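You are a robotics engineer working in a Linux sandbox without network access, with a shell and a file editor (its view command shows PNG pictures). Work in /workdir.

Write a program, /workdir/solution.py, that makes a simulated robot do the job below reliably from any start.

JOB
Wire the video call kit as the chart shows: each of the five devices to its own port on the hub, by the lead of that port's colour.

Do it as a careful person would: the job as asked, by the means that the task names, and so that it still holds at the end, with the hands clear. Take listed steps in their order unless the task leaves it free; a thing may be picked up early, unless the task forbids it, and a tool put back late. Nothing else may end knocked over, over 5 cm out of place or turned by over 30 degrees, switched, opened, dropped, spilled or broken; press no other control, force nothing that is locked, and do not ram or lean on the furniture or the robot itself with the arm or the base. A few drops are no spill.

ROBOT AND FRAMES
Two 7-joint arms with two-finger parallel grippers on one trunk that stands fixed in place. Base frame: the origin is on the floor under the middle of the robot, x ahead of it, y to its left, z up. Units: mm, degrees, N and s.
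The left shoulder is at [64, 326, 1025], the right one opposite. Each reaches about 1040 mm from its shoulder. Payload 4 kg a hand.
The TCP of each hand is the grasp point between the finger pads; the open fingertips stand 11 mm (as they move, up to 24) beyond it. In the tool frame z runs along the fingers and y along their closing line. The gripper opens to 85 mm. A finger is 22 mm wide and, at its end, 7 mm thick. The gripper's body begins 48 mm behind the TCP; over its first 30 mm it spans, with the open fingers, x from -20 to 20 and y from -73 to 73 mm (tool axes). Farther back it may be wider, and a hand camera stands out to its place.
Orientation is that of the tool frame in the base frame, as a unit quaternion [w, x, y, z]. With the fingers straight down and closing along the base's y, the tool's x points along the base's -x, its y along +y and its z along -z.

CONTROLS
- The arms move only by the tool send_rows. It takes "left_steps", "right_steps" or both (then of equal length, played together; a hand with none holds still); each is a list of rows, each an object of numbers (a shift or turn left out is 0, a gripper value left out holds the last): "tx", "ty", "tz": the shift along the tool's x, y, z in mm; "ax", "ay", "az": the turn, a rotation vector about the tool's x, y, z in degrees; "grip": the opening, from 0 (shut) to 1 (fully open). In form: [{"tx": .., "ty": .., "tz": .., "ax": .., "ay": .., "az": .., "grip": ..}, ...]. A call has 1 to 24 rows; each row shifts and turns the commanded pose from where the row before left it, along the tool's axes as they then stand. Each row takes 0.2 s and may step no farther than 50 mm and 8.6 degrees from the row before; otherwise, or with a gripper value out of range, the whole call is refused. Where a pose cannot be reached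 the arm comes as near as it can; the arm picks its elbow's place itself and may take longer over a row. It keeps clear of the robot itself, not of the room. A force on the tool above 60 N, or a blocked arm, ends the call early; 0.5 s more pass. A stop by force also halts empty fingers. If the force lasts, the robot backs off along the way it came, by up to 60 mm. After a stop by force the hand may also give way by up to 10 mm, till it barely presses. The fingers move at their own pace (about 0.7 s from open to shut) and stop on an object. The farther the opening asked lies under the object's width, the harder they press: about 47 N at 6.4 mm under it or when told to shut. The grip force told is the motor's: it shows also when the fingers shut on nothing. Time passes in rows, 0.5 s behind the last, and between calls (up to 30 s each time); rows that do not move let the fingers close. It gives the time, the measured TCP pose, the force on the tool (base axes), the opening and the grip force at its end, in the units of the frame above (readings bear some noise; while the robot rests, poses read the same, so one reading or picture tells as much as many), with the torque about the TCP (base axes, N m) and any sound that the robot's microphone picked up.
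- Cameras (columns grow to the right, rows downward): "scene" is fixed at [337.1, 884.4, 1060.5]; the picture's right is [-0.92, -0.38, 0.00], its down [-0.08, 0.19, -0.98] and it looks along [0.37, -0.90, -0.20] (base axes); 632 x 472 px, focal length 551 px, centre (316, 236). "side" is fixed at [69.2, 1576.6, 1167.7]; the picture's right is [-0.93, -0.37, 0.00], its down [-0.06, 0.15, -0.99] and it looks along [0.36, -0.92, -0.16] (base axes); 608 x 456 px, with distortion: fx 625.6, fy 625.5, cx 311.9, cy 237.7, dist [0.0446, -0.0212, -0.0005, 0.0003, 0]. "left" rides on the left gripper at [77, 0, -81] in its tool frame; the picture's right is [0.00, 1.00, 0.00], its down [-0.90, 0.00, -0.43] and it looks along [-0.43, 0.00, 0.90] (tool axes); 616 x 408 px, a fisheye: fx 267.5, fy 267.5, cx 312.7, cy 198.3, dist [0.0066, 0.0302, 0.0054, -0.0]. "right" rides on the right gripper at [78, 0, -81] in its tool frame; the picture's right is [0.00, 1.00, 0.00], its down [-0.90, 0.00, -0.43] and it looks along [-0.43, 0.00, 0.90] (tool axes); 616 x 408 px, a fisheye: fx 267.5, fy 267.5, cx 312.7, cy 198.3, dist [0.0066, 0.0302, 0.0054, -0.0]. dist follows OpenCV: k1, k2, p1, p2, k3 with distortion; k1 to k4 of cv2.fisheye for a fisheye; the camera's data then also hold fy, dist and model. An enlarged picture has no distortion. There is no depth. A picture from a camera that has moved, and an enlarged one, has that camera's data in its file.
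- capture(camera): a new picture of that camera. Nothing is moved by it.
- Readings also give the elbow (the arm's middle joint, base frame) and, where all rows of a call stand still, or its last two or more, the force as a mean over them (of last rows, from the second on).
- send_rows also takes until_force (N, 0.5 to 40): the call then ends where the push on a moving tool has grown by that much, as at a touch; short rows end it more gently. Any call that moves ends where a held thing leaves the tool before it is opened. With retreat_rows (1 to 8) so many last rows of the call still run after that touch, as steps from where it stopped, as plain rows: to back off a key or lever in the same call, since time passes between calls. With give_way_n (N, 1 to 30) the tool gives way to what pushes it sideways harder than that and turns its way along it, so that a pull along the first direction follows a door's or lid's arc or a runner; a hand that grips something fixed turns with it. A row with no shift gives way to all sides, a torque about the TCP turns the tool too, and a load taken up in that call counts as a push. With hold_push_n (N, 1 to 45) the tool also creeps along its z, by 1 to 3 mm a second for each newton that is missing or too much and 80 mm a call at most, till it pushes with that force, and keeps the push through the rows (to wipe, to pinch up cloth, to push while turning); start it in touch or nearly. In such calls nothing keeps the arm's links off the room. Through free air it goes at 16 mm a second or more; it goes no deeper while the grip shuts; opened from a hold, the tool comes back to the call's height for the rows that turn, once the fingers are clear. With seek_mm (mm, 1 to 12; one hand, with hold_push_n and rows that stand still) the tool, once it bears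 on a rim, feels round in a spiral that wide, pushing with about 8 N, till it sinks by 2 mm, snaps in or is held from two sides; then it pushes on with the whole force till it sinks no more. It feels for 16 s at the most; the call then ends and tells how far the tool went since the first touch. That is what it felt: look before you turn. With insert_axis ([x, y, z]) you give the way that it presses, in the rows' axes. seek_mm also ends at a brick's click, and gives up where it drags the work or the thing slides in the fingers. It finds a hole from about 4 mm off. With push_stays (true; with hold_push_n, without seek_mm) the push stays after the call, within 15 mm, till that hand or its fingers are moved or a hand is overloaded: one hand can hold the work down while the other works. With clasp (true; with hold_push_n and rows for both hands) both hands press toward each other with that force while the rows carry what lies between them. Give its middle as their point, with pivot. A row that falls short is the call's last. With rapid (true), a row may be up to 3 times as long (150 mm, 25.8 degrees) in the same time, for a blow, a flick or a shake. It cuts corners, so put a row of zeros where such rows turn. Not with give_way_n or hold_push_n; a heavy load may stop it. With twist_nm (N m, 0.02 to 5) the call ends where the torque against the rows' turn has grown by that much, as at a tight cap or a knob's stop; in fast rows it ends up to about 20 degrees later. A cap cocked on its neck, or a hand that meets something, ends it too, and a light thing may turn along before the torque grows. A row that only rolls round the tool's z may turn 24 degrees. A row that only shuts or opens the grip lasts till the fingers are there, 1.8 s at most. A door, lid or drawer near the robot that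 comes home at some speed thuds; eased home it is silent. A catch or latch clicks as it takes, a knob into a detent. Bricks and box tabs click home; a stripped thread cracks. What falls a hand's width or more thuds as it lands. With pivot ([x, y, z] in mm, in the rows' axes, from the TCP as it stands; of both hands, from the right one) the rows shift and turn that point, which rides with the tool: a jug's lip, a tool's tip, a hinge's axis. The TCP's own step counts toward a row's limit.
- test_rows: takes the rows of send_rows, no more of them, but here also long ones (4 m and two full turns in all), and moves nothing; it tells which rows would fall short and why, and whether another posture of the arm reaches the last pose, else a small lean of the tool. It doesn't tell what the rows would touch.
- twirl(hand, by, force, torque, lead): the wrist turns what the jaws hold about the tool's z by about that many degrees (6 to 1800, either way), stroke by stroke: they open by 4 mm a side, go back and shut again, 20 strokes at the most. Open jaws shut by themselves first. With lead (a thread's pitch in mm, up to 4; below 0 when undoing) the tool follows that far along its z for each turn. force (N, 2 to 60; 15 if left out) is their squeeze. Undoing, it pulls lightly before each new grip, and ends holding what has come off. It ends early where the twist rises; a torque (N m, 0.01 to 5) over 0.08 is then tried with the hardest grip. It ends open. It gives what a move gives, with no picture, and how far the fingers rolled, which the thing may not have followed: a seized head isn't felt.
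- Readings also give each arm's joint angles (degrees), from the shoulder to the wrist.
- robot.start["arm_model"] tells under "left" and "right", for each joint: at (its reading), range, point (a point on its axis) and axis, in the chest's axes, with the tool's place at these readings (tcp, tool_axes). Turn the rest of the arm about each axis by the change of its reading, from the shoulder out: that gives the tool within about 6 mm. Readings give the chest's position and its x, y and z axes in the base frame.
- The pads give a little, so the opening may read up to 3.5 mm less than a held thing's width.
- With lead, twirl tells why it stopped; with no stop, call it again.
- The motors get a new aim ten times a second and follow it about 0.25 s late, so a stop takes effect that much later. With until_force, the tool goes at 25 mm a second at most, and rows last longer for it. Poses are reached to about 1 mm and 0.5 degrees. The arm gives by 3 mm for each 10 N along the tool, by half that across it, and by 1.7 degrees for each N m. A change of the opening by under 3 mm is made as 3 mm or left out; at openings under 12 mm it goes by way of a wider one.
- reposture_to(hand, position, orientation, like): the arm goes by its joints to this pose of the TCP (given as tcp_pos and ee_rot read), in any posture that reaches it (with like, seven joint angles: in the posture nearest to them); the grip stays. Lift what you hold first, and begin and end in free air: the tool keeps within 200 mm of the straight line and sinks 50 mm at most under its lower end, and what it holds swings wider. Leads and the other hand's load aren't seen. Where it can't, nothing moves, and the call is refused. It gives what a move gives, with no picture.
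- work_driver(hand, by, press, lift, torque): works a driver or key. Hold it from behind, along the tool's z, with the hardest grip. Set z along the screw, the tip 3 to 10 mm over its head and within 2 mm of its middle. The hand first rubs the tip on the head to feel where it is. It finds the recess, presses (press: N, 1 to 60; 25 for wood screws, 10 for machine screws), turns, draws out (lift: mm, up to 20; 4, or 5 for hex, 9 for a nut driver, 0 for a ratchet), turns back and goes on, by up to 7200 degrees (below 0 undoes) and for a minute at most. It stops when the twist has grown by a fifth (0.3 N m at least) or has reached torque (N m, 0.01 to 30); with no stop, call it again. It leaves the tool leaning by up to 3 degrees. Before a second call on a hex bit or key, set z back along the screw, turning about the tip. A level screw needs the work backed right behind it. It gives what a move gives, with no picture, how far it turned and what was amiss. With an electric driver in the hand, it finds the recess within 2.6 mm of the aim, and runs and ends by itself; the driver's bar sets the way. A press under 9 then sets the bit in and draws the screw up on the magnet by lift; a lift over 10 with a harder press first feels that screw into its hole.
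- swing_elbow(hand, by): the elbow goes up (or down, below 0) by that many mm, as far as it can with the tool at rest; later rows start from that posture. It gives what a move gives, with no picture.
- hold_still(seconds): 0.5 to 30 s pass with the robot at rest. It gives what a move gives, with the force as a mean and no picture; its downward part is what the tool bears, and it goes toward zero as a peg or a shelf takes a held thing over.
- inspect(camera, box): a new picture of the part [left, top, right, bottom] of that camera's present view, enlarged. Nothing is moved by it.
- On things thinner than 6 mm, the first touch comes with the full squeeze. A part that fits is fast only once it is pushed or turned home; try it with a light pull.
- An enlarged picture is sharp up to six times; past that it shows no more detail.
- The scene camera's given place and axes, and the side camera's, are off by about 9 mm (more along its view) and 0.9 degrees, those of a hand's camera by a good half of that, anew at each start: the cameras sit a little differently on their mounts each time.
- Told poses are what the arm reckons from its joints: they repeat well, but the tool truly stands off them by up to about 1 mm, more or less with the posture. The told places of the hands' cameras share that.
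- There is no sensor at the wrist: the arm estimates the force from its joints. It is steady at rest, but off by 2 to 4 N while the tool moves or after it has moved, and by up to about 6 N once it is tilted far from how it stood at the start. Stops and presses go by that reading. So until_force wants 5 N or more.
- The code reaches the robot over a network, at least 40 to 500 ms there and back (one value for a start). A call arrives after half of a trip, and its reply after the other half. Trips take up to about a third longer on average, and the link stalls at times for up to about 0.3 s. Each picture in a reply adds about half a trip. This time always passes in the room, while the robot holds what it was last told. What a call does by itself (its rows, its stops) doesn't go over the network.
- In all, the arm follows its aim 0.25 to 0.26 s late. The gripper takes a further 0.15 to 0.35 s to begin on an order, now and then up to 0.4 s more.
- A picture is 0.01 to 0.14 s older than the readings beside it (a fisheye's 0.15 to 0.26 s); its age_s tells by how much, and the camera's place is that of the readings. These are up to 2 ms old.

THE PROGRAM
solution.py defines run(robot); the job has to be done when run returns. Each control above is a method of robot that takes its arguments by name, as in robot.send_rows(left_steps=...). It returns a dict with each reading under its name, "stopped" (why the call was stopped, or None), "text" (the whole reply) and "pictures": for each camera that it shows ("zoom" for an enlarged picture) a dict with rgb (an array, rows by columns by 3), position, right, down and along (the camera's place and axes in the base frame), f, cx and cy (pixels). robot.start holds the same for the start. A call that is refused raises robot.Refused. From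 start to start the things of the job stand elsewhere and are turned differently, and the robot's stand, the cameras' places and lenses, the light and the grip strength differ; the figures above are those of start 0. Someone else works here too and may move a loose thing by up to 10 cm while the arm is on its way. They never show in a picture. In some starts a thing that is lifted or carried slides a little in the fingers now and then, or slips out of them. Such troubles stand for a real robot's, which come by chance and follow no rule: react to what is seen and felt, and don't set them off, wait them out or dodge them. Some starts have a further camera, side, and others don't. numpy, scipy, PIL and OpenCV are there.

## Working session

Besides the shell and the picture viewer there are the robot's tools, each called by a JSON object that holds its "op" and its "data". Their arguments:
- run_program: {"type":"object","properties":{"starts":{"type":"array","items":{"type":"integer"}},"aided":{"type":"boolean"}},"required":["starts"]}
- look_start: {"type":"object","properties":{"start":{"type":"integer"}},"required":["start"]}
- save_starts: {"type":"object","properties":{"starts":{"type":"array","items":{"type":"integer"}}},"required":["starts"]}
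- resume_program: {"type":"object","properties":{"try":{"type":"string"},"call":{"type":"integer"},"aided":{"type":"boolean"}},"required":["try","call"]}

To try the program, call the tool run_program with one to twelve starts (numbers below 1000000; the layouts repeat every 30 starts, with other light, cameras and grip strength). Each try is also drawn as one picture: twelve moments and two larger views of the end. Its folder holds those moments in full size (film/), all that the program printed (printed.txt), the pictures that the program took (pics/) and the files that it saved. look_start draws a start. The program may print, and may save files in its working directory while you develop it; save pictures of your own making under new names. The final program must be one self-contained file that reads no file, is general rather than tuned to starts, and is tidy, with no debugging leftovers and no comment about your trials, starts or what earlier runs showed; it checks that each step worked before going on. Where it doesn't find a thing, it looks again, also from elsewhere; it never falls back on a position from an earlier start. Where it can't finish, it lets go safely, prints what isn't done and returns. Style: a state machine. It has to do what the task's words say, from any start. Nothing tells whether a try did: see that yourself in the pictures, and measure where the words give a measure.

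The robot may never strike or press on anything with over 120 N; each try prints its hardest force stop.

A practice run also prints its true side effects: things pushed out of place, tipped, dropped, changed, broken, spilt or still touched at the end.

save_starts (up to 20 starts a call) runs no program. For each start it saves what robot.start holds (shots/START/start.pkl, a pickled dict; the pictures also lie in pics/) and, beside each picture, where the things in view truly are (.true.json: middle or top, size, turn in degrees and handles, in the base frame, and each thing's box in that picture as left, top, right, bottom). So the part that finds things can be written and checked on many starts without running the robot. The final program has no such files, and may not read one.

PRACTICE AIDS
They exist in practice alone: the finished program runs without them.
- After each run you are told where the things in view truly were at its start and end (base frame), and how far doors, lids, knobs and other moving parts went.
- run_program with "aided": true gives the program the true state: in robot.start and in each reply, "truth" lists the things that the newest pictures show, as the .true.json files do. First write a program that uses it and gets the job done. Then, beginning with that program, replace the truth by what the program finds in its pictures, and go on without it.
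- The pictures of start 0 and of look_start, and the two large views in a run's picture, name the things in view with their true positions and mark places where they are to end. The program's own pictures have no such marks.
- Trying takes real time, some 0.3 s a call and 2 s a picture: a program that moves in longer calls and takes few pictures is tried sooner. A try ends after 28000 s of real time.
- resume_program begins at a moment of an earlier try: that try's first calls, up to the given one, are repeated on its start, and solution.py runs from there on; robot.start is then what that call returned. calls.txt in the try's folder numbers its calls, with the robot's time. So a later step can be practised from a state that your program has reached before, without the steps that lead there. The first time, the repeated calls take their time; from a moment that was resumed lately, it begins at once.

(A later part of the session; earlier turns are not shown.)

{"op": "run_program", "data": {"starts": [685,715,745,694,692,702], "aided": true}}

```text
start 685: the program ran to its end; ended at 1605 s after 621 calls; force stops 0; side effects: none; picture: runs/047_start685/film.png
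truly, at the start (base frame, mm): blue lead middle [635.0, 78.0, 742.0]; blue plug middle [607.0, 195.0, 745.0], turned 3.0 degrees; blue plug middle [651.0, 197.0, 745.0], turned 3.0 degrees; yellow lead middle [566.0, -315.0, 743.0]; yellow plug middle [526.0, -215.0, 747.0], turned 10.0 degrees; yellow plug middle [570.0, -208.0, 747.0], turned 10.0 degrees; green lead middle [564.0, -110.0, 743.0]; green plug middle [549.0, 2.0, 747.0], turned 1.0 degrees; green plug middle [593.0, 2.0, 747.0], turned 1.0 degrees; red lead middle [612.0, 237.0, 743.0]; red plug middle [636.0, 317.0, 746.0], turned 22.0 degrees; red plug middle [676.0, 333.0, 746.0], turned 22.0 degrees; white lead middle [638.0, -183.0, 742.0]; white plug middle [645.0, -21.0, 746.0], turned -19.0 degrees; white plug middle [686.0, -35.0, 746.0], turned -18.0 degrees
truly, at the end (base frame, mm): blue lead middle [586.0, 201.0, 756.0]; blue plug middle [689.0, 349.0, 782.0], turned -89.0 degrees; blue plug middle [689.0, 54.0, 782.0], turned -90.0 degrees; yellow lead middle [629.0, 183.0, 821.0]; yellow plug middle [691.0, 99.0, 782.0], turned -92.0 degrees; yellow plug middle [691.0, 217.0, 782.0], turned -89.0 degrees; green lead middle [592.0, -101.0, 761.0]; green plug middle [691.0, 9.0, 782.0], turned -89.0 degrees; green plug middle [691.0, -190.0, 782.0], turned -91.0 degrees; red lead middle [590.0, -177.0, 764.0]; red plug middle [692.0, -78.0, 782.0], turned -89.0 degrees; red plug middle [692.0, -308.0, 781.0], turned -90.0 degrees; white lead middle [592.0, -241.0, 762.0]; white plug middle [689.0, -34.0, 782.0], turned -90.0 degrees; white plug middle [689.0, -435.0, 782.0], turned -91.0 degrees

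start 715: the program ran to its end; ended at 2445 s after 1131 calls; force stops 0; side effects: none; picture: runs/047_start715/film.png
truly, at the start (base frame, mm): blue lead middle [635.0, 78.0, 742.0]; blue plug middle [607.0, 195.0, 745.0], turned 3.0 degrees; blue plug middle [651.0, 197.0, 745.0], turned 3.0 degrees; yellow lead middle [566.0, -315.0, 743.0]; yellow plug middle [526.0, -215.0, 747.0], turned 10.0 degrees; yellow plug middle [570.0, -208.0, 747.0], turned 10.0 degrees; green lead middle [564.0, -110.0, 743.0]; green plug middle [549.0, 2.0, 747.0], turned 1.0 degrees; green plug middle [593.0, 2.0, 747.0], turned 1.0 degrees; red lead middle [612.0, 237.0, 743.0]; red plug middle [636.0, 317.0, 746.0], turned 22.0 degrees; red plug middle [676.0, 333.0, 746.0], turned 22.0 degrees; white lead middle [638.0, -183.0, 742.0]; white plug middle [645.0, -21.0, 746.0], turned -19.0 degrees; white plug middle [686.0, -35.0, 746.0], turned -18.0 degrees
truly, at the end (base frame, mm): blue lead middle [586.0, 206.0, 756.0]; blue plug middle [689.0, 349.0, 782.0], turned -89.0 degrees; blue plug middle [689.0, 54.0, 782.0], turned -92.0 degrees; yellow lead middle [675.0, 166.0, 782.0]; yellow plug middle [691.0, 98.0, 782.0], turned -91.0 degrees; yellow plug middle [692.0, 218.0, 782.0], turned 90.0 degrees; green lead middle [604.0, -133.0, 770.0]; green plug middle [691.0, 9.0, 782.0], turned -88.0 degrees; green plug middle [690.0, -190.0, 782.0], turned -91.0 degrees; red lead middle [593.0, -177.0, 765.0]; red plug middle [692.0, -78.0, 782.0], turned -89.0 degrees; red plug middle [692.0, -308.0, 782.0], turned -90.0 degrees; white lead middle [576.0, -237.0, 755.0]; white plug middle [689.0, -34.0, 782.0], turned -90.0 degrees; white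 plug middle [689.0, -435.0, 782.0], turned -90.0 degrees

start 745: the program ran to its end; ended at 1534 s after 678 calls; force stops 0; side effects: none; picture: runs/047_start745/film.png
truly, at the start (base frame, mm): blue lead middle [635.0, 78.0, 742.0]; blue plug middle [607.0, 195.0, 745.0], turned 3.0 degrees; blue plug middle [651.0, 197.0, 745.0], turned 3.0 degrees; yellow lead middle [566.0, -315.0, 743.0]; yellow plug middle [526.0, -215.0, 747.0], turned 10.0 degrees; yellow plug middle [570.0, -208.0, 747.0], turned 10.0 degrees; green lead middle [564.0, -110.0, 743.0]; green plug middle [549.0, 2.0, 747.0], turned 1.0 degrees; green plug middle [593.0, 2.0, 747.0], turned 1.0 degrees; red lead middle [612.0, 237.0, 743.0]; red plug middle [636.0, 317.0, 746.0], turned 22.0 degrees; red plug middle [676.0, 333.0, 746.0], turned 22.0 degrees; white lead middle [638.0, -183.0, 742.0]; white plug middle [645.0, -21.0, 746.0], turned -19.0 degrees; white plug middle [686.0, -35.0, 746.0], turned -18.0 degrees
truly, at the end (base frame, mm): blue lead middle [586.0, 201.0, 756.0]; blue plug middle [690.0, 350.0, 782.0], turned -89.0 degrees; blue plug middle [689.0, 54.0, 782.0], turned -90.0 degrees; yellow lead middle [623.0, 188.0, 797.0]; yellow plug middle [691.0, 99.0, 782.0], turned -92.0 degrees; yellow plug middle [691.0, 217.0, 782.0], turned -89.0 degrees; green lead middle [587.0, -87.0, 761.0]; green plug middle [691.0, 10.0, 782.0], turned -90.0 degrees; green plug middle [691.0, -190.0, 782.0], turned -90.0 degrees; red lead middle [589.0, -177.0, 767.0]; red plug middle [692.0, -78.0, 782.0], turned -89.0 degrees; red plug middle [692.0, -308.0, 782.0], turned -90.0 degrees; white lead middle [578.0, -228.0, 766.0]; white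 plug middle [689.0, -34.0, 782.0], turned -90.0 degrees; white plug middle [689.0, -435.0, 782.0], turned 89.0 degrees

start 694: the program ran to its end; ended at 2124 s after 749 calls; force stops 0; side effects: none; picture: runs/047_start694/film.png
truly, at the start (base frame, mm): blue lead middle [598.0, 329.0, 742.0]; blue plug middle [640.0, 460.0, 745.0], turned -27.0 degrees; blue plug middle [679.0, 439.0, 745.0], turned -27.0 degrees; yellow lead middle [595.0, -201.0, 743.0]; yellow plug middle [540.0, -109.0, 747.0], turned 19.0 degrees; yellow plug middle [582.0, -96.0, 747.0], turned 19.0 degrees; green lead middle [563.0, 3.0, 743.0]; green plug middle [528.0, 118.0, 747.0], turned 6.0 degrees; green plug middle [572.0, 123.0, 747.0], turned 6.0 degrees; red lead middle [510.0, 269.0, 742.0]; red plug middle [523.0, 393.0, 746.0], turned -16.0 degrees; red plug middle [565.0, 381.0, 746.0], turned -16.0 degrees; white lead middle [572.0, -151.0, 747.0]; white plug middle [640.0, -13.0, 746.0], turned -30.0 degrees; white plug middle [678.0, -35.0, 746.0], turned -31.0 degrees
truly, at the end (base frame, mm): blue lead middle [604.0, 352.0, 761.0]; blue plug middle [689.0, 204.0, 782.0], turned -91.0 degrees; blue plug middle [690.0, 500.0, 782.0], turned -90.0 degrees; yellow lead middle [609.0, 317.0, 774.0]; yellow plug middle [692.0, 248.0, 782.0], turned 90.0 degrees; yellow plug middle [692.0, 368.0, 782.0], turned -90.0 degrees; green lead middle [587.0, 60.0, 760.0]; green plug middle [691.0, 159.0, 782.0], turned -89.0 degrees; green plug middle [691.0, -40.0, 782.0], turned -90.0 degrees; red lead middle [587.0, -42.0, 760.0]; red plug middle [692.0, 72.0, 782.0], turned -90.0 degrees; red plug middle [692.0, -158.0, 782.0], turned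 -89.0 degrees; white lead middle [607.0, -82.0, 766.0]; white plug middle [689.0, -285.0, 782.0], turned -91.0 degrees; white plug middle [689.0, 115.0, 782.0], turned -89.0 degrees

start 692: the program ran to its end; ended at 3603 s after 1332 calls; force stops 0; side effects: none; picture: runs/047_start692/film.png
truly, at the start (base frame, mm): blue lead middle [667.0, 171.0, 742.0]; blue plug middle [638.0, 301.0, 745.0], turned 10.0 degrees; blue plug middle [681.0, 309.0, 745.0], turned 10.0 degrees; yellow lead middle [626.0, -281.0, 743.0]; yellow plug middle [588.0, -181.0, 747.0], turned 9.0 degrees; yellow plug middle [631.0, -174.0, 747.0], turned 9.0 degrees; green lead middle [588.0, -13.0, 743.0]; green plug middle [571.0, 102.0, 747.0], turned 4.0 degrees; green plug middle [615.0, 105.0, 747.0], turned 4.0 degrees; red lead middle [546.0, 348.0, 743.0]; red plug middle [583.0, 467.0, 746.0], turned -28.0 degrees; red plug middle [622.0, 447.0, 746.0], turned -28.0 degrees; white lead middle [678.0, -216.0, 773.0]; white plug middle [621.0, -81.0, 746.0], turned 17.0 degrees; white plug middle [663.0, -68.0, 746.0], turned 17.0 degrees
truly, at the end (base frame, mm): blue lead middle [584.0, 314.0, 768.0]; blue plug middle [689.0, 450.0, 782.0], turned -89.0 degrees; blue plug middle [689.0, 154.0, 782.0], turned 90.0 degrees; yellow lead middle [601.0, 259.0, 769.0]; yellow plug middle [691.0, 198.0, 782.0], turned -90.0 degrees; yellow plug middle [691.0, 318.0, 782.0], turned -90.0 degrees; green lead middle [595.0, 15.0, 759.0]; green plug middle [691.0, 110.0, 782.0], turned -89.0 degrees; green plug middle [691.0, -90.0, 782.0], turned -91.0 degrees; red lead middle [585.0, -97.0, 760.0]; red plug middle [692.0, 22.0, 782.0], turned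 -90.0 degrees; red plug middle [692.0, -208.0, 782.0], turned -90.0 degrees; white lead middle [581.0, -138.0, 763.0]; white plug middle [689.0, 66.0, 782.0], turned 90.0 degrees; white plug middle [689.0, -335.0, 782.0], turned 90.0 degrees

start 702: the program ran to its end; ended at 1864 s after 602 calls; force stops 0; side effects: none; picture: runs/047_start702/film.png
truly, at the start (base frame, mm): blue lead middle [639.0, 277.0, 742.0]; blue plug middle [639.0, 417.0, 745.0], turned -18.0 degrees; blue plug middle [681.0, 403.0, 745.0], turned -19.0 degrees; yellow lead middle [535.0, -149.0, 743.0]; yellow plug middle [543.0, -42.0, 747.0], turned -16.0 degrees; yellow plug middle [585.0, -54.0, 747.0], turned -16.0 degrees; green lead middle [572.0, 71.0, 743.0]; green plug middle [556.0, 190.0, 747.0], turned -2.0 degrees; green plug middle [600.0, 188.0, 747.0], turned -5.0 degrees; red lead middle [643.0, 473.0, 743.0]; red plug middle [647.0, 565.0, 746.0], turned 29.0 degrees; red plug middle [685.0, 586.0, 746.0], turned 28.0 degrees; white lead middle [641.0, -53.0, 742.0]; white plug middle [611.0, 103.0, 746.0], turned 2.0 degrees; white plug middle [653.0, 106.0, 746.0], turned 4.0 degrees
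truly, at the end (base frame, mm): blue lead middle [603.0, 403.0, 760.0]; blue plug middle [689.0, 254.0, 782.0], turned -91.0 degrees; blue plug middle [690.0, 550.0, 782.0], turned -89.0 degrees; yellow lead middle [592.0, 356.0, 761.0]; yellow plug middle [692.0, 418.0, 782.0], turned -90.0 degrees; yellow plug middle [692.0, 298.0, 782.0], turned -90.0 degrees; green lead middle [599.0, 87.0, 775.0]; green plug middle [691.0, 209.0, 782.0], turned 91.0 degrees; green plug middle [691.0, 10.0, 782.0], turned -90.0 degrees; red lead middle [613.0, 29.0, 775.0]; red plug middle [692.0, -108.0, 782.0], turned -90.0 degrees; red plug middle [692.0, 122.0, 782.0], turned -90.0 degrees; white lead middle [584.0, -31.0, 776.0]; white plug middle [689.0, 165.0, 782.0], turned -89.0 degrees; white plug middle [689.0, -235.0, 782.0], turned 89.0 degrees
```

```bash
cd /workdir; grep -c FAULT runs/047_*/log.txt; grep -h "SNAG\|LOST\|STOPPED\|UNWIRED" runs/047_*/log.txt | head -30; echo; grep -h purchase runs/047_*/log.txt | awk '{print $3}' | sort -n | tr '\n' ' '; echo; grep -c thud runs/047_*/log.txt; cat runs/047_*/printed.txt; ./py mv.py 047_start692 047_start715
```

```text
runs/047_start685/log.txt:0
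runs/047_start692/log.txt:0
runs/047_start694/log.txt:0
runs/047_start702/log.txt:0
runs/047_start715/log.txt:0
runs/047_start745/log.txt:0
 1922 SNAG [643.9 213.7 892.8] [ 1.  -2.8 -6.5]
 2017 STOPPED stopped in row 4 (right hand): the force on the tool changed by as much as was asked; the commanded pose now lies on the row's line, as far along as the tool got
 2110 STOPPED stopped in row 4 (right hand): the force on the tool changed by as much as was asked; the commanded pose now lies on the row's line, as far along as the tool got
 2641 STOPPED stopped in row 5 (left hand): the force on the tool changed by as much as was asked; the commanded pose now lies on the row's line, as far along as the tool got

0.03 0.06 0.14 0.25 0.28 0.28 0.31 0.31 0.32 0.37 0.37 0.38 0.42 0.42 0.45 0.47 0.47 0.48 0.49 0.49 0.50 0.51 0.52 0.52 0.52 0.53 0.55 0.55 0.56 0.56 0.56 0.57 0.57 0.57 0.59 0.60 0.61 0.61 0.62 0.62 0.62 0.63 0.63 0.64 0.64 0.64 0.64 0.65 0.65 0.65 0.66 0.67 0.68 0.69 0.69 0.70 0.71 0.75 0.76 0.77 0.77 0.77 0.78 0.78 0.81 0.81 0.81 0.81 0.83 0.83 0.83 
runs/047_start685/log.txt:0
runs/047_start692/log.txt:0
runs/047_start694/log.txt:0
runs/047_start702/log.txt:0
runs/047_start715/log.txt:5
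runs/047_start745/log.txt:0
##### 047_start692 127b 413b 583y 855y 1016w 
  1317 pull r white cord [580 -273] [579 -335] [0 -1] 43] cord748.8 w2.0 | 1417g 1593g 
  1737 pull r white cord [558 -259] [599 -335] [0 -1] 71] cord742.6 w3.2 | 
  1844 replug r white [688 66] -> 66 [579 -344] w21.6 POP lay | 
  2109 r white [573 -322] -> -335 c(z13 p0 side) | 
  2119 l white [580 -124] -> 66 w23.6 SHORT | 
  2163 r white [573 -321] -> -335 c(z13 p1 side) | 2171r 2380r 
  2463 r white [573 -321] -> -335 c(z13 p-0 side) w0.0 | 
  2506 r white [577 -320] -> -335 c(z13 p-0 side) | 2518w 
  2664 r white [574 -281] -> -335 c(z13 p0 side) | 
  2675 pull r white cord [555 -222] [580 -410] [0 -1] 62] cord753.2 w2.4 | 
  2789 pull r white cord [588 -345] [580 -435] [0 -1] 56] cord750. w2.4 | 
  2890 pull r white cord [587 -368] [580 -410] [0 -1] 55] cord748.7 w2.0 | 
  2988 pull r white cord [571 -298] [600 -410] [0 -1] 98] cord742.6 w3.2 | 
  3094 replug r white [688 67] -> 66 [580 -419] w22.0 POP g-9 lay | 
  3392 r white [564 -366] -> -335 c(z13 p-0 side) | 3403w 
  3529 pull r white cord [601 -318] [580 -435] [0 -1] 42] cord750.2 w2.0 | 
  3630 pull r white cord [581 -357] [580 -435] [0 -1] 67] cord747.9 w2.0 | 
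  3744 pull r white cord [555 -382] [580 -435] [0 -1] 47] cord749.5 w2.0 | 
  3855 pull r white cord [565 -371] [580 -410] [0 -1] 56] cord750.9 w2.4 | 
  3956 move r white on side [567 -402] [600 -410] -90 52] c(z11 p0 side) w12.0 | 
  4048 move r white on side [608 -412] [579 -260] -90 52] c(z11 p0 side) w12.0 | 
  4180 replug r white [689 66] -> 66 [579 -244] w21.2 POP e2/10@25 SEAT | 4433w 
##### 047_start715 126b 281b 413y 
  668 l yellow [658 119] -> 218 g21.8 c(z9 p-8) w16.1 lay | 
  826 pull l yellow cord [526 77] [620 164] [0 1] 84] cord742.4 w2.8 | 
  964 r white [645 -20] -> -34 [580 -444] w22.1 lay | 1073w 1353w 1471g 1600g 1716r 
  1972 r red [602 -149] -> -308 w12.0 STOPPED lay | 
  2065 l yellow [610 70] -> 218 c(z16 p-10 side) | 
  2071 r red [606 -230] -> -308 c(z6 p6) w12.0 STOPPED lay THUD | 
  2146 l yellow [610 70] -> 218 c(z14 p-9 side) | 2152r 
  2246 l yellow [610 70] -> 218 c(z15 p-8) w14.0 lay | 
  2323 l yellow [613 215] -> 218 c(z10 p1 side) | 
  2329 replug l yellow [690 99] -> 98 [620 258] w16.1 POP e4/13@15 SEAT | 
  2458 l yellow [612 129] -> 218 c(z10 p-0 side) | 
  2465 move l yellow on side [611 129] [600 214] -60 52] c(z10 p-1 side) w14.0 | 
  2554 l yellow [616 213] -> 218 c(z9 p-0 side) | 
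  2564 pull l yellow cord [579 165] [620 264] [0 1] 61] cordNone | 
  2597 l yellow [615 212] -> 218 c(z9 p0 side) | 
  2606 pull l yellow cord [596 136] [620 264] [0 1] 79] cord751.6 w2.3 STOPPED lay | 
  2697 l yellow [661 198] -> 218 g13.2 w14.5 lay | 
  2796 l yellow [647 237] -> 218 c(z9 p1 side) | 
  2808 move l yellow on side [648 238] [620 264] -60 52] c(z9 p2 side) w14.0 | 
  2904 l yellow [620 262] -> 218 c(z9 p1 side) | 
  2912 replug l yellow [690 99] -> 98 [600 208] w16.1 POP e4/12@15 SEAT | 
  3076 l yellow [550 135] -> 218 c(z13 p6) SHORT | 3123y 
```

```bash
cd /workdir; grep -n "thud" runs/047_start715/log.txt | cut -c1-330; grep -l SNAG runs/047_*/log.txt; ./lw 047_start715 1965 2160 | cut -c1-230 | head -120
```

```text
1075: 2119   . rows 5 {'until_force': 14} r [ 594.2 -269.9  875.7] err [0. 0. 0.] 0.0 F [-2.4 -2.7 -2.2] w 0.0 t 1390.7 J [ -28   54  -70   95 -112  -67  -76] stopped in row 2 (right hand): the held thing left the tool; the commanded pose is now the measured one ['heard: thud']
1159: 2215 PRESS red 0 depth 7.5 off [ 0.1 -0.3] askew [ 0.1 -0.2  0. ] [-6.1 -0.6  0.6] thud
1161: 2218 PRESS red 1 depth 10.2 off [0.1 0.1] askew [-0.1 -0.1 -0.2] [-11.4  -0.4   1.8] thud
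1163: 2222 PRESS red 2 depth 14.2 off [0.1 0.4] askew [-0.  -0.2  0.3] [-14.7  -3.    2.8] thudsnap
1166: 2223 FLUSH depth 14.2 14.6 [-27.4  -4.2   7.4] thud
runs/047_start685/log.txt
 1966 . jump r [ 665.7 -143.1 1016.6] F [-0.8 -2. -2.2] w 24.8 J [ -1 56 -69 45 -125 -96 -40] 
 1969 . jump r [ 594.9 -420. 1017.1] F [ 0.9 -0.9 -0.6] w 24.8 J [ -43 50 -78 71 -130 -89 -24] 
 1971 GAPS [-0.0, None, -0.3, 1.1, 0.5, 1.3, 1.4, 0.7, None, 0.3]
 1972 == CHOOSE
 1972 == LOOK
 1974 . jump r [ 555.2 -43.1 1018. ] F [-2.6 -2.1 -2.4] w 24.8 J [ -2 50 -79 74 -119 -86 -62] 
 1975 . rows 3 r [555.4 -43.5 917.2] F [-2.2 -2. -0.7] w 24.8 J [ -2 56 -75 85 -113 -76 -70] 
 1976 . rows 3 r [ 569.4 -153.1 872.3] F [-0.6 -0.2 -1.3] w 24.8 J [ -18 58 -75 96 -109 -68 -66] 
 1977 close round [ 603. -148.2 745.1] yaw 8.0 pitch -0.0 roll -5.6 [[1.0, 1.0]]
 1977 grip 24 [-1.9 -0. 23. ] tilt 15 lean -7 cost 3.6
 1977 == GRASP
 1978 . rows 1 r [ 575.8 -141.4 836. ] F [ 1.7 -0.9 -0.6] w 24.8 J [ -10 59 -68 96 -103 -69 -72] 
 1978 . rows 4 r [ 587.7 -143.9 789.4] F [-0.8 -3.9 -0.9] w 24.8 J [ -9 64 -64 96 -98 -66 -73] 
 1983 . rows 12 {6} r [ 594.1 -146.3 768.2] F [ 0. -2.1 0.2] w 24.8 J [ -9 66 -63 95 -96 -65 -74] stop
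 1983 touch True short -0.4
 1984 . rows 1 r [ 594.2 -146.1 768.2] F [ 0.3 -1.6 -0.2] w 24.8 J [ -8 66 -63 95 -96 -65 -74] 
 1986 . rows 1 r [ 594.2 -146.1 768.2] F [ 0.2 -1.6 -0.7] w 12.0 J [ -8 66 -63 95 -96 -65 -74] 
 1986 width 12.0
 1986 held red [0.6, -0.0, 0.0, -0.0, -0.0, 0.2] tip [0.6 0.1 0. ] score 1.00 w 12.0
 1986 == CARRY
 1996 . rows 7 {16} r [ 569.6 -139.3 855.1] F [-0.8 -1.3 -0.4] w 12.0 J [ -10 57 -69 96 -105 -70 -71] 
 2009 . rows 7 {16} r [ 595.6 -222. 854.3] F [ 0.6 1. -2. ] w 12.0 J [ -23 58 -71 97 -105 -66 -65] 
 2017 . rows 7 {16} r [ 608.1 -243.1 853.6] F [ 0.3 6.4 -3.4] w 12.0 J [ -27 59 -72 97 -105 -64 -63] stop
 2017 STOPPED stop
 2017 == SET_DOWN
 2017 lay [array([ 600., -286.]), 0, 0]
 2024 . rows 3 {14} r [ 602.6 -239.9 879.8] F [ 9.8 11.6 -11.1] w 12.0 J [ -28 56 -74 97 -108 -65 -62] 
 2029 . rows 4 {14} r [ 600.2 -242.8 868.2] F [ 5.4 11.6 -7.8] w 12.0 J [ -28 57 -73 98 -106 -64 -64] stop
 2029 == LET_GO
 2040 . rows 24 {6} r [ 598.8 -244. 829.8] F [-0.5 1.7 -1.7] w 12.0 J [ -27 60 -70 100 -102 -61 -68] stop
 2042 . rows 1 r [ 599.3 -244. 830.6] F [-0.7 0.9 -1. ] w 12.0 J [ -27 60 -70 100 -102 -61 -67] 
 2047 . rows 1 r [ 599.1 -243.2 830.8] F [-0.3 -1.7 -1.3] w 22.3 J [ -27 60 -70 100 -102 -61 -68] 
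 2048 . rows 5 r [ 581.8 -245.3 888.1] F [-1.3 -2.3 -0.5] w 22.3 J [ -29 54 -75 100 -109 -66 -64] 
 2048 == SURVEY
 2051 . rows 12 {12} r [ 556.2 -243.5 1040.2] F [-1.8 -0.3 -1.5] w 22.3 J [ -34 42 -87 89 -124 -80 -53] 
 2052 . jump r [ 595.5 -420.8 1016.1] F [-2.3 0.1 -2. ] w 22.3 J [ -43 50 -78 71 -129 -89 -24] 
 2055 . jump r [ 665.4 -143.9 1017.5] F [-1.6 -1.3 -1.1] w 22.3 J [ -1 56 -68 45 -125 -96 -40] 
 2058 . jump r [ 449.5 -480.3 1040.4] F [-1.4 -2.5 -0.2] w 22.3 J [ -83 41 -100 101 -134 -74 -23] 
 2060 . jump l [ 588. 134.6 1038.8] F [0. 0.1 0.6] w 21.6 J [ -8 51 -78 62 54 95 127] 
 2063 . jump l [ 658. 412.2 1038.3] F [-2.3 -0.8 0.4] w 21.6 J [-31 53 -72 51 52 96 163] 
 2065 GAPS [-0.5, None, 0.3, 0.9, -0.2, 0.3, 0.5, -1.2, None, 0.8]
 2065 == CHOOSE
 2065 == LOOK
 2067 . jump l [ 522.1 16.3 1033.7] F [-0.2 0.5 1.3] w 21.6 J [ -7 48 -82 77 50 77 151] 
 2068 . rows 3 l [522.2 17.2 933.6] F [-0.9 0. 0.3] w 21.6 J [ -8 53 -76 88 56 64 145] 
 2070 . rows 4 l [590.5 100.9 878.4] F [-1.2 1.1 0.2] w 21.6 J [-17 61 -74 87 60 62 156] 
 2070 close on side [609.4 69.7 756. ] yaw -36.1 pitch -10.3 roll -14.5 [[0.64, 0.71], [0.65, 0.88]]
 2070 == CHOOSE
 2071 == LOOK
 2075 . rows 13 {12} l [ 577.9 123.1 1039.3] F [-0.8 1.5 0.3] w 21.6 J [-20 50 -84 74 48 80 165] 
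 2076 . jump l [ 450.3 480.4 1040.1] F [ 0.3 -0.6 0.6] w 21.6 J [ -83 43 -102 101 48 75 156] 
 2078 . jump r [ 530.7 -339.1 1003.6] F [-1. -2.6 -1.5] w 22.3 J [ -56 44 -93 104 -122 -67 -65] 
 2078 . rows 3 r [ 530.5 -339.3 903.3] F [-1.2 -1.3 -0.9] w 17.7 J [ -52 49 -82 114 -108 -56 -77] 
 2080 . rows 3 r [ 559.4 -232.8 871.4] F [-0.6 -2.4 -1.2] w 17.7 J [ -30 52 -73 110 -103 -57 -92] 
 2080 close round [ 609.3 -228.5 746.2] yaw -15.5 pitch 6.0 roll 3.5 [[0.98, 0.99]]
 2080 grip 17 [-2. -0. 21.3] tilt 8 lean -3 cost 10.0
 2080 == GRASP
 2081 . rows 2 r [ 585.7 -222.4 834. ] F [-0.9 -0.6 -1.5] w 17.7 J [ -21 58 -67 98 -107 -64 -85] 
 2082 . rows 4 r [ 596.5 -225.4 787.6] F [-1. -0.8 0.2] w 17.7 J [ -20 62 -63 98 -102 -61 -87] 
 2088 . rows 12 {6} r [ 602.3 -226.4 769.6] F [-2.7 -1.9 0. ] w 17.7 J [ -19 64 -62 97 -100 -60 -88] stop
 2088 touch True short 3.2
 2090 . rows 1 r [ 601.4 -226.7 770. ] F [-1.1 -1.8 -0.9] w 17.7 J [ -19 64 -62 97 -100 -60 -88] 
 2093 . rows 1 r [ 601.5 -226.6 770.5] F [-1.6 -1.2 -1.8] w 12.0 J [ -19 64 -62 97 -100 -60 -88] 
 2093 width 12.0
 2093 held red [0.2, 0.4, -0.0, 0.1, 0.0, 1.6] tip [ 0.2 1.2 -0. ] score 0.88 w 12.0
 2093 == CARRY
 2103 . rows 7 {16} r [ 583.1 -221. 853.7] F [ 2. 0.1 -2.3] w 12.0 J [ -21 56 -68 97 -109 -66 -84] 
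 2110 . rows 7 {16} r [ 602.4 -247.7 855.2] F [ 1.7 6.4 -3.8] w 11.5 J [ -28 58 -71 96 -109 -63 -71] stop
 2110 STOPPED stop
 2110 == SET_DOWN
 2111 lay [array([ 600., -311.]), -30, 0]
 2116 . rows 3 {14} r [ 594.9 -248.7 883.8] F [ 0. 5.2 -2.3] w 11.5 J [ -29 55 -73 96 -112 -65 -69] 
 2119 . rows 5 {14} r [ 594.2 -269.9 875.7] F [-2.4 -2.7 -2.2] w 0.0 J [ -28 54 -70 95 -112 -67 -76] stop
 2119 == LET_GO
 2122 . rows 24 {6} r [ 594. -270.2 804.4] F [-0.8 -2.5 0.8] w 0.0 J [ -26 60 -64 99 -104 -61 -82] 
 2124 . rows 15 {6} r [ 594. -270.9 766.1] F [-2.5 -1.1 2.2] w 0.0 J [ -24 63 -61 100 -100 -58 -85] stop
 2125 . rows 1 r [ 593.8 -270.6 767.3] F [-1.9 -1.4 1.1] w 0.0 J [ -24 63 -61 100 -100 -58 -85] 
 2126 . rows 1 r [ 593.9 -270.7 767.3] F [-2. -1.4 1.1] w 22.1 J [ -24 63 -61 100 -100 -58 -85] 
 2127 . rows 6 r [ 580. -266.4 825.3] F [ 0.4 -1.5 0.8] w 22.1 J [ -26 57 -66 101 -106 -62 -82] 
 2127 == SURVEY
 2131 . rows 17 {12} r [ 560.3 -260.7 1039.6] F [ 0.9 -0.9 -2. ] w 22.1 J [ -31 41 -82 85 -127 -83 -66] 
 2132 . jump r [ 595.8 -420.5 1016.9] F [-2.8 -0.9 0. ] w 22.1 J [ -44 52 -82 71 -126 -91 -26] 
 2134 . jump r [ 665.2 -143.9 1016.4] F [-1.3 -1.2 -0.5] w 22.1 J [ -1 57 -70 44 -124 -97 -40] 
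 2138 . jump r [ 449.5 -480.5 1040.4] F [-2. -1.8 -0.7] w 22.1 J [ -83 42 -101 102 -134 -74 -23] 
 2140 . jump l [ 588.5 135. 1038.3] F [-0.2 1.2 0.9] w 21.6 J [ -8 51 -78 62 54 96 127] 
 2142 . jump l [ 658.4 411.8 1038.9] F [-0.2 0.6 0.5] w 21.6 J [-31 52 -70 51 51 96 163] 
 2144 GAPS [-0.2, None, 0.2, 0.6, -1.1, 0.3, 0.6, -0.2, None, 0.7]
 2145 == CHOOSE
 2146 == LOOK
 2147 . jump l [ 522.9 17.9 1033.5] F [-0.7 1.7 1. ] w 21.6 J [ -8 48 -82 77 49 77 151] 
 2148 . rows 3 l [522.1 16.6 934.2] F [-0.8 0.7 1.1] w 21.6 J [ -8 53 -76 88 55 64 146] 
 2150 . rows 4 l [590.9 101.7 878. ] F [-0.7 0.8 -0.3] w 21.6 J [-18 61 -74 86 60 62 157] 
 2151 close on side [610.5 69.4 754.2] yaw -36.1 pitch -9.3 roll -15.2 [[0.63, 0.7], [0.63, 0.87]]
 2151 == CHOOSE
 2152 == LOOK
 2155 . rows 13 {12} l [ 578.5 123.3 1040.5] F [0.1 0.3 0.2] w 21.6 J [-20 50 -84 74 48 80 165] 
 2157 . jump l [ 450.1 480.4 1040.3] F [-0.3 -0.1 0. ] w 21.6 J [ -82 43 -101 101 48 76 156] 
 2159 . jump r [ 610.6 -115.8 1019.5] F [-0.1 -0.3 -1.6] w 22.1 J [ -4 53 -72 57 -128 -93 -34] 
 2160 . rows 3 r [ 610.4 -116.2 920.1] F [-1.4 -1.2 0.4] w 24.8 J [ -7 58 -70 69 -124 -82 -40] 
```

```bash
cd /workdir; grep -c "== LOOK" runs/047_*/log.txt runs/042_*/log.txt | tr '\n' ' '; echo; ./lw 047_start685 1880 1935 | cut -c1-200 | head -60; ./py mv.py 047_start685 047_start694 047_start702 047_start745
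```

```text
runs/047_start685/log.txt:11 runs/047_start692/log.txt:34 runs/047_start694/log.txt:16 runs/047_start702/log.txt:11 runs/047_start715/log.txt:32 runs/047_start745/log.txt:15 runs/042_start630/log.txt:15 runs/042_start632/log.txt:15 runs/042_start633/log.txt:11 runs/042_start634/log.txt:13 runs/042_start635/log.txt:10 runs/042_start637/log.txt:10 runs/042_start639/log.txt:16 runs/042_start642/log.txt:11 runs/042_start644/log.txt:18 runs/042_start647/log.txt:13 runs/042_start651/log.txt:15 runs/042_start653/log.txt:14 
 1883 . rows 6 l [667.2 217.4 795.6] F [-3.4 -0.6 0. ] w 16.0 J [-19 66 -65 85 77 62 118] 
 1883 PRESS yellow 0 depth 7.0 off [-0.3 -0.6] askew [-0.1 -0.4 0.1] [-3.4 -0.6 0. ] 
 1888 . rows 6 l [669.4 217.4 795. ] F [-8.1 2.4 1.9] w 16.0 J [-17 64 -61 85 75 58 118] 
 1888 PRESS yellow 1 depth 9.3 off [-0.3 -0.9] askew [-0.1 0. 0.1] [-8.1 2.4 1.9] 
 1893 . rows 7 l [672.7 217. 794.6] F [-10.2 2.5 1.4] w 16.0 J [-17 64 -60 84 74 58 119] 
 1893 PRESS yellow 2 depth 12.5 off [-0.6 -1.4] askew [ 0.1 -0.2 -0.1] [-10.2 2.5 1.4] 
 1898 . rows 7 l [674.5 217.2 794.1] F [-19.5 4.9 5. ] w 16.0 J [-17 65 -60 83 73 59 120] ['heard: snap']
 1898 PRESS yellow 3 depth 14.2 off [-0.6 -2.2] askew [-0. -0.5 0.2] [-19.5 4.9 5. ] snap
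 1898 == SEAT
 1901 . rows 1 l [674.6 217.2 794.2] F [-24.5 5.9 6.1] w 16.0 J [-17 65 -60 83 73 59 120] 
 1901 FLUSH depth 14.2 14.3 [-24.5 5.9 6.1] 
 1901 == RELEASE
 1905 . rows 3 l [674.3 217.2 793.8] F [-1.6 2.2 -0.4] w 16.0 J [-17 64 -60 84 74 58 119] 
 1909 . rows 1 l [676.4 217.4 794.9] F [ 1.3 1.8 -0.5] w 24.4 J [-17 64 -60 84 74 58 119] 
 1913 . rows 5 l [658.9 216.9 852.2] F [ 1.9 0.5 -1.7] w 24.8 J [-19 59 -64 85 70 62 121] 
 1915 SEAT yellow ([-0.43, -0.53, -0.02], 'score 1.00')
 1915 == SURVEY
 1922 . rows 15 {12} l [643.9 213.7 892.8] F [ 1. -2.8 -6.5] w 24.8 J [-20 55 -66 85 65 65 123] stop
 1922 SNAG [643.9 213.7 892.8] [ 1. -2.8 -6.5]
 1926 . rows 3 l [652. 215.1 865.5] F [ 1.1 2.2 -0.2] w 24.4 J [-19 57 -64 85 67 63 122] 
 1930 . rows 1 l [652.1 215.2 865.8] F [ 1.1 2.4 -0.3] w 85.2 J [-19 57 -64 85 67 63 122] 
##### 047_start685 150w 509g 734g 
  899 pull r white cord [556 -274] [619 -435] [0 -1] 120] cord750.1 w2.3 | 1061w 1246b 1382b 1511y 
  1794 l yellow [645 112] -> 218 g10.4 c(z10 p-11) w16.0 e5/14@20 SEAT SNAG | 1957r 2170r 
##### 047_start694 144b 435b 
  607 move r yellow [583 -99] [595 -136] [620 64] 90 0] w16.0 | 814y 1012y 1184w 
  1433 r white [558 -189] -> 116 w20.7 e0/6@20 e0/6@26 e0/10@35 SHORT SEAT | 1625g 
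  1767 r green [671 132] -> -41 g18.6 BARRED32.6 | 
  1777 pull l green cord [604 125] [620 -61] [0 -1] 68] cord742.9 w2.7 | 1908g 2005r 
  2123 pull l red cord [549 260] [580 64] [0 -1] 119] cord742.9 w2.7 | 
  2230 pull l red cord [577 130] [620 -61] [0 -1] 100] cordNone | 
  2270 replug l red [690 72] -> 71 [560 -214] w12.1 POP e8/14@20 SEAT | 2453r 
##### 047_start702 161g 351g 515b 802b 984y 1236y 1391w 1712w 
  1852 pull l red cord [639 450] [580 264] [0 1] 113] cord742.1 w2.4 | 2010r 2206r 
##### 047_start745 133b 287b 426y 
  673 l yellow [584 122] -> 217 c(z12 p-12 side) | 685w 1006w 
  1144 l yellow [585 122] -> 217 c(z12 p-12 side) | 1156g 
  1302 l yellow [584 122] -> 217 c(z11 p-12 side) | 1313g 
  1437 l yellow [584 122] -> 217 c(z12 p-12 side) | 
  1449 replug l yellow [689 97] -> 97 [620 157] w16.0 POP e8/13@11 SEAT | 
  1638 l yellow [656 116] -> 217 g21.8 c(z10 p-8) w16.0 g-4 e1/1@22 g-6 e1/1@20 e3/15@15 SEAT | 1880r 2096r 
```

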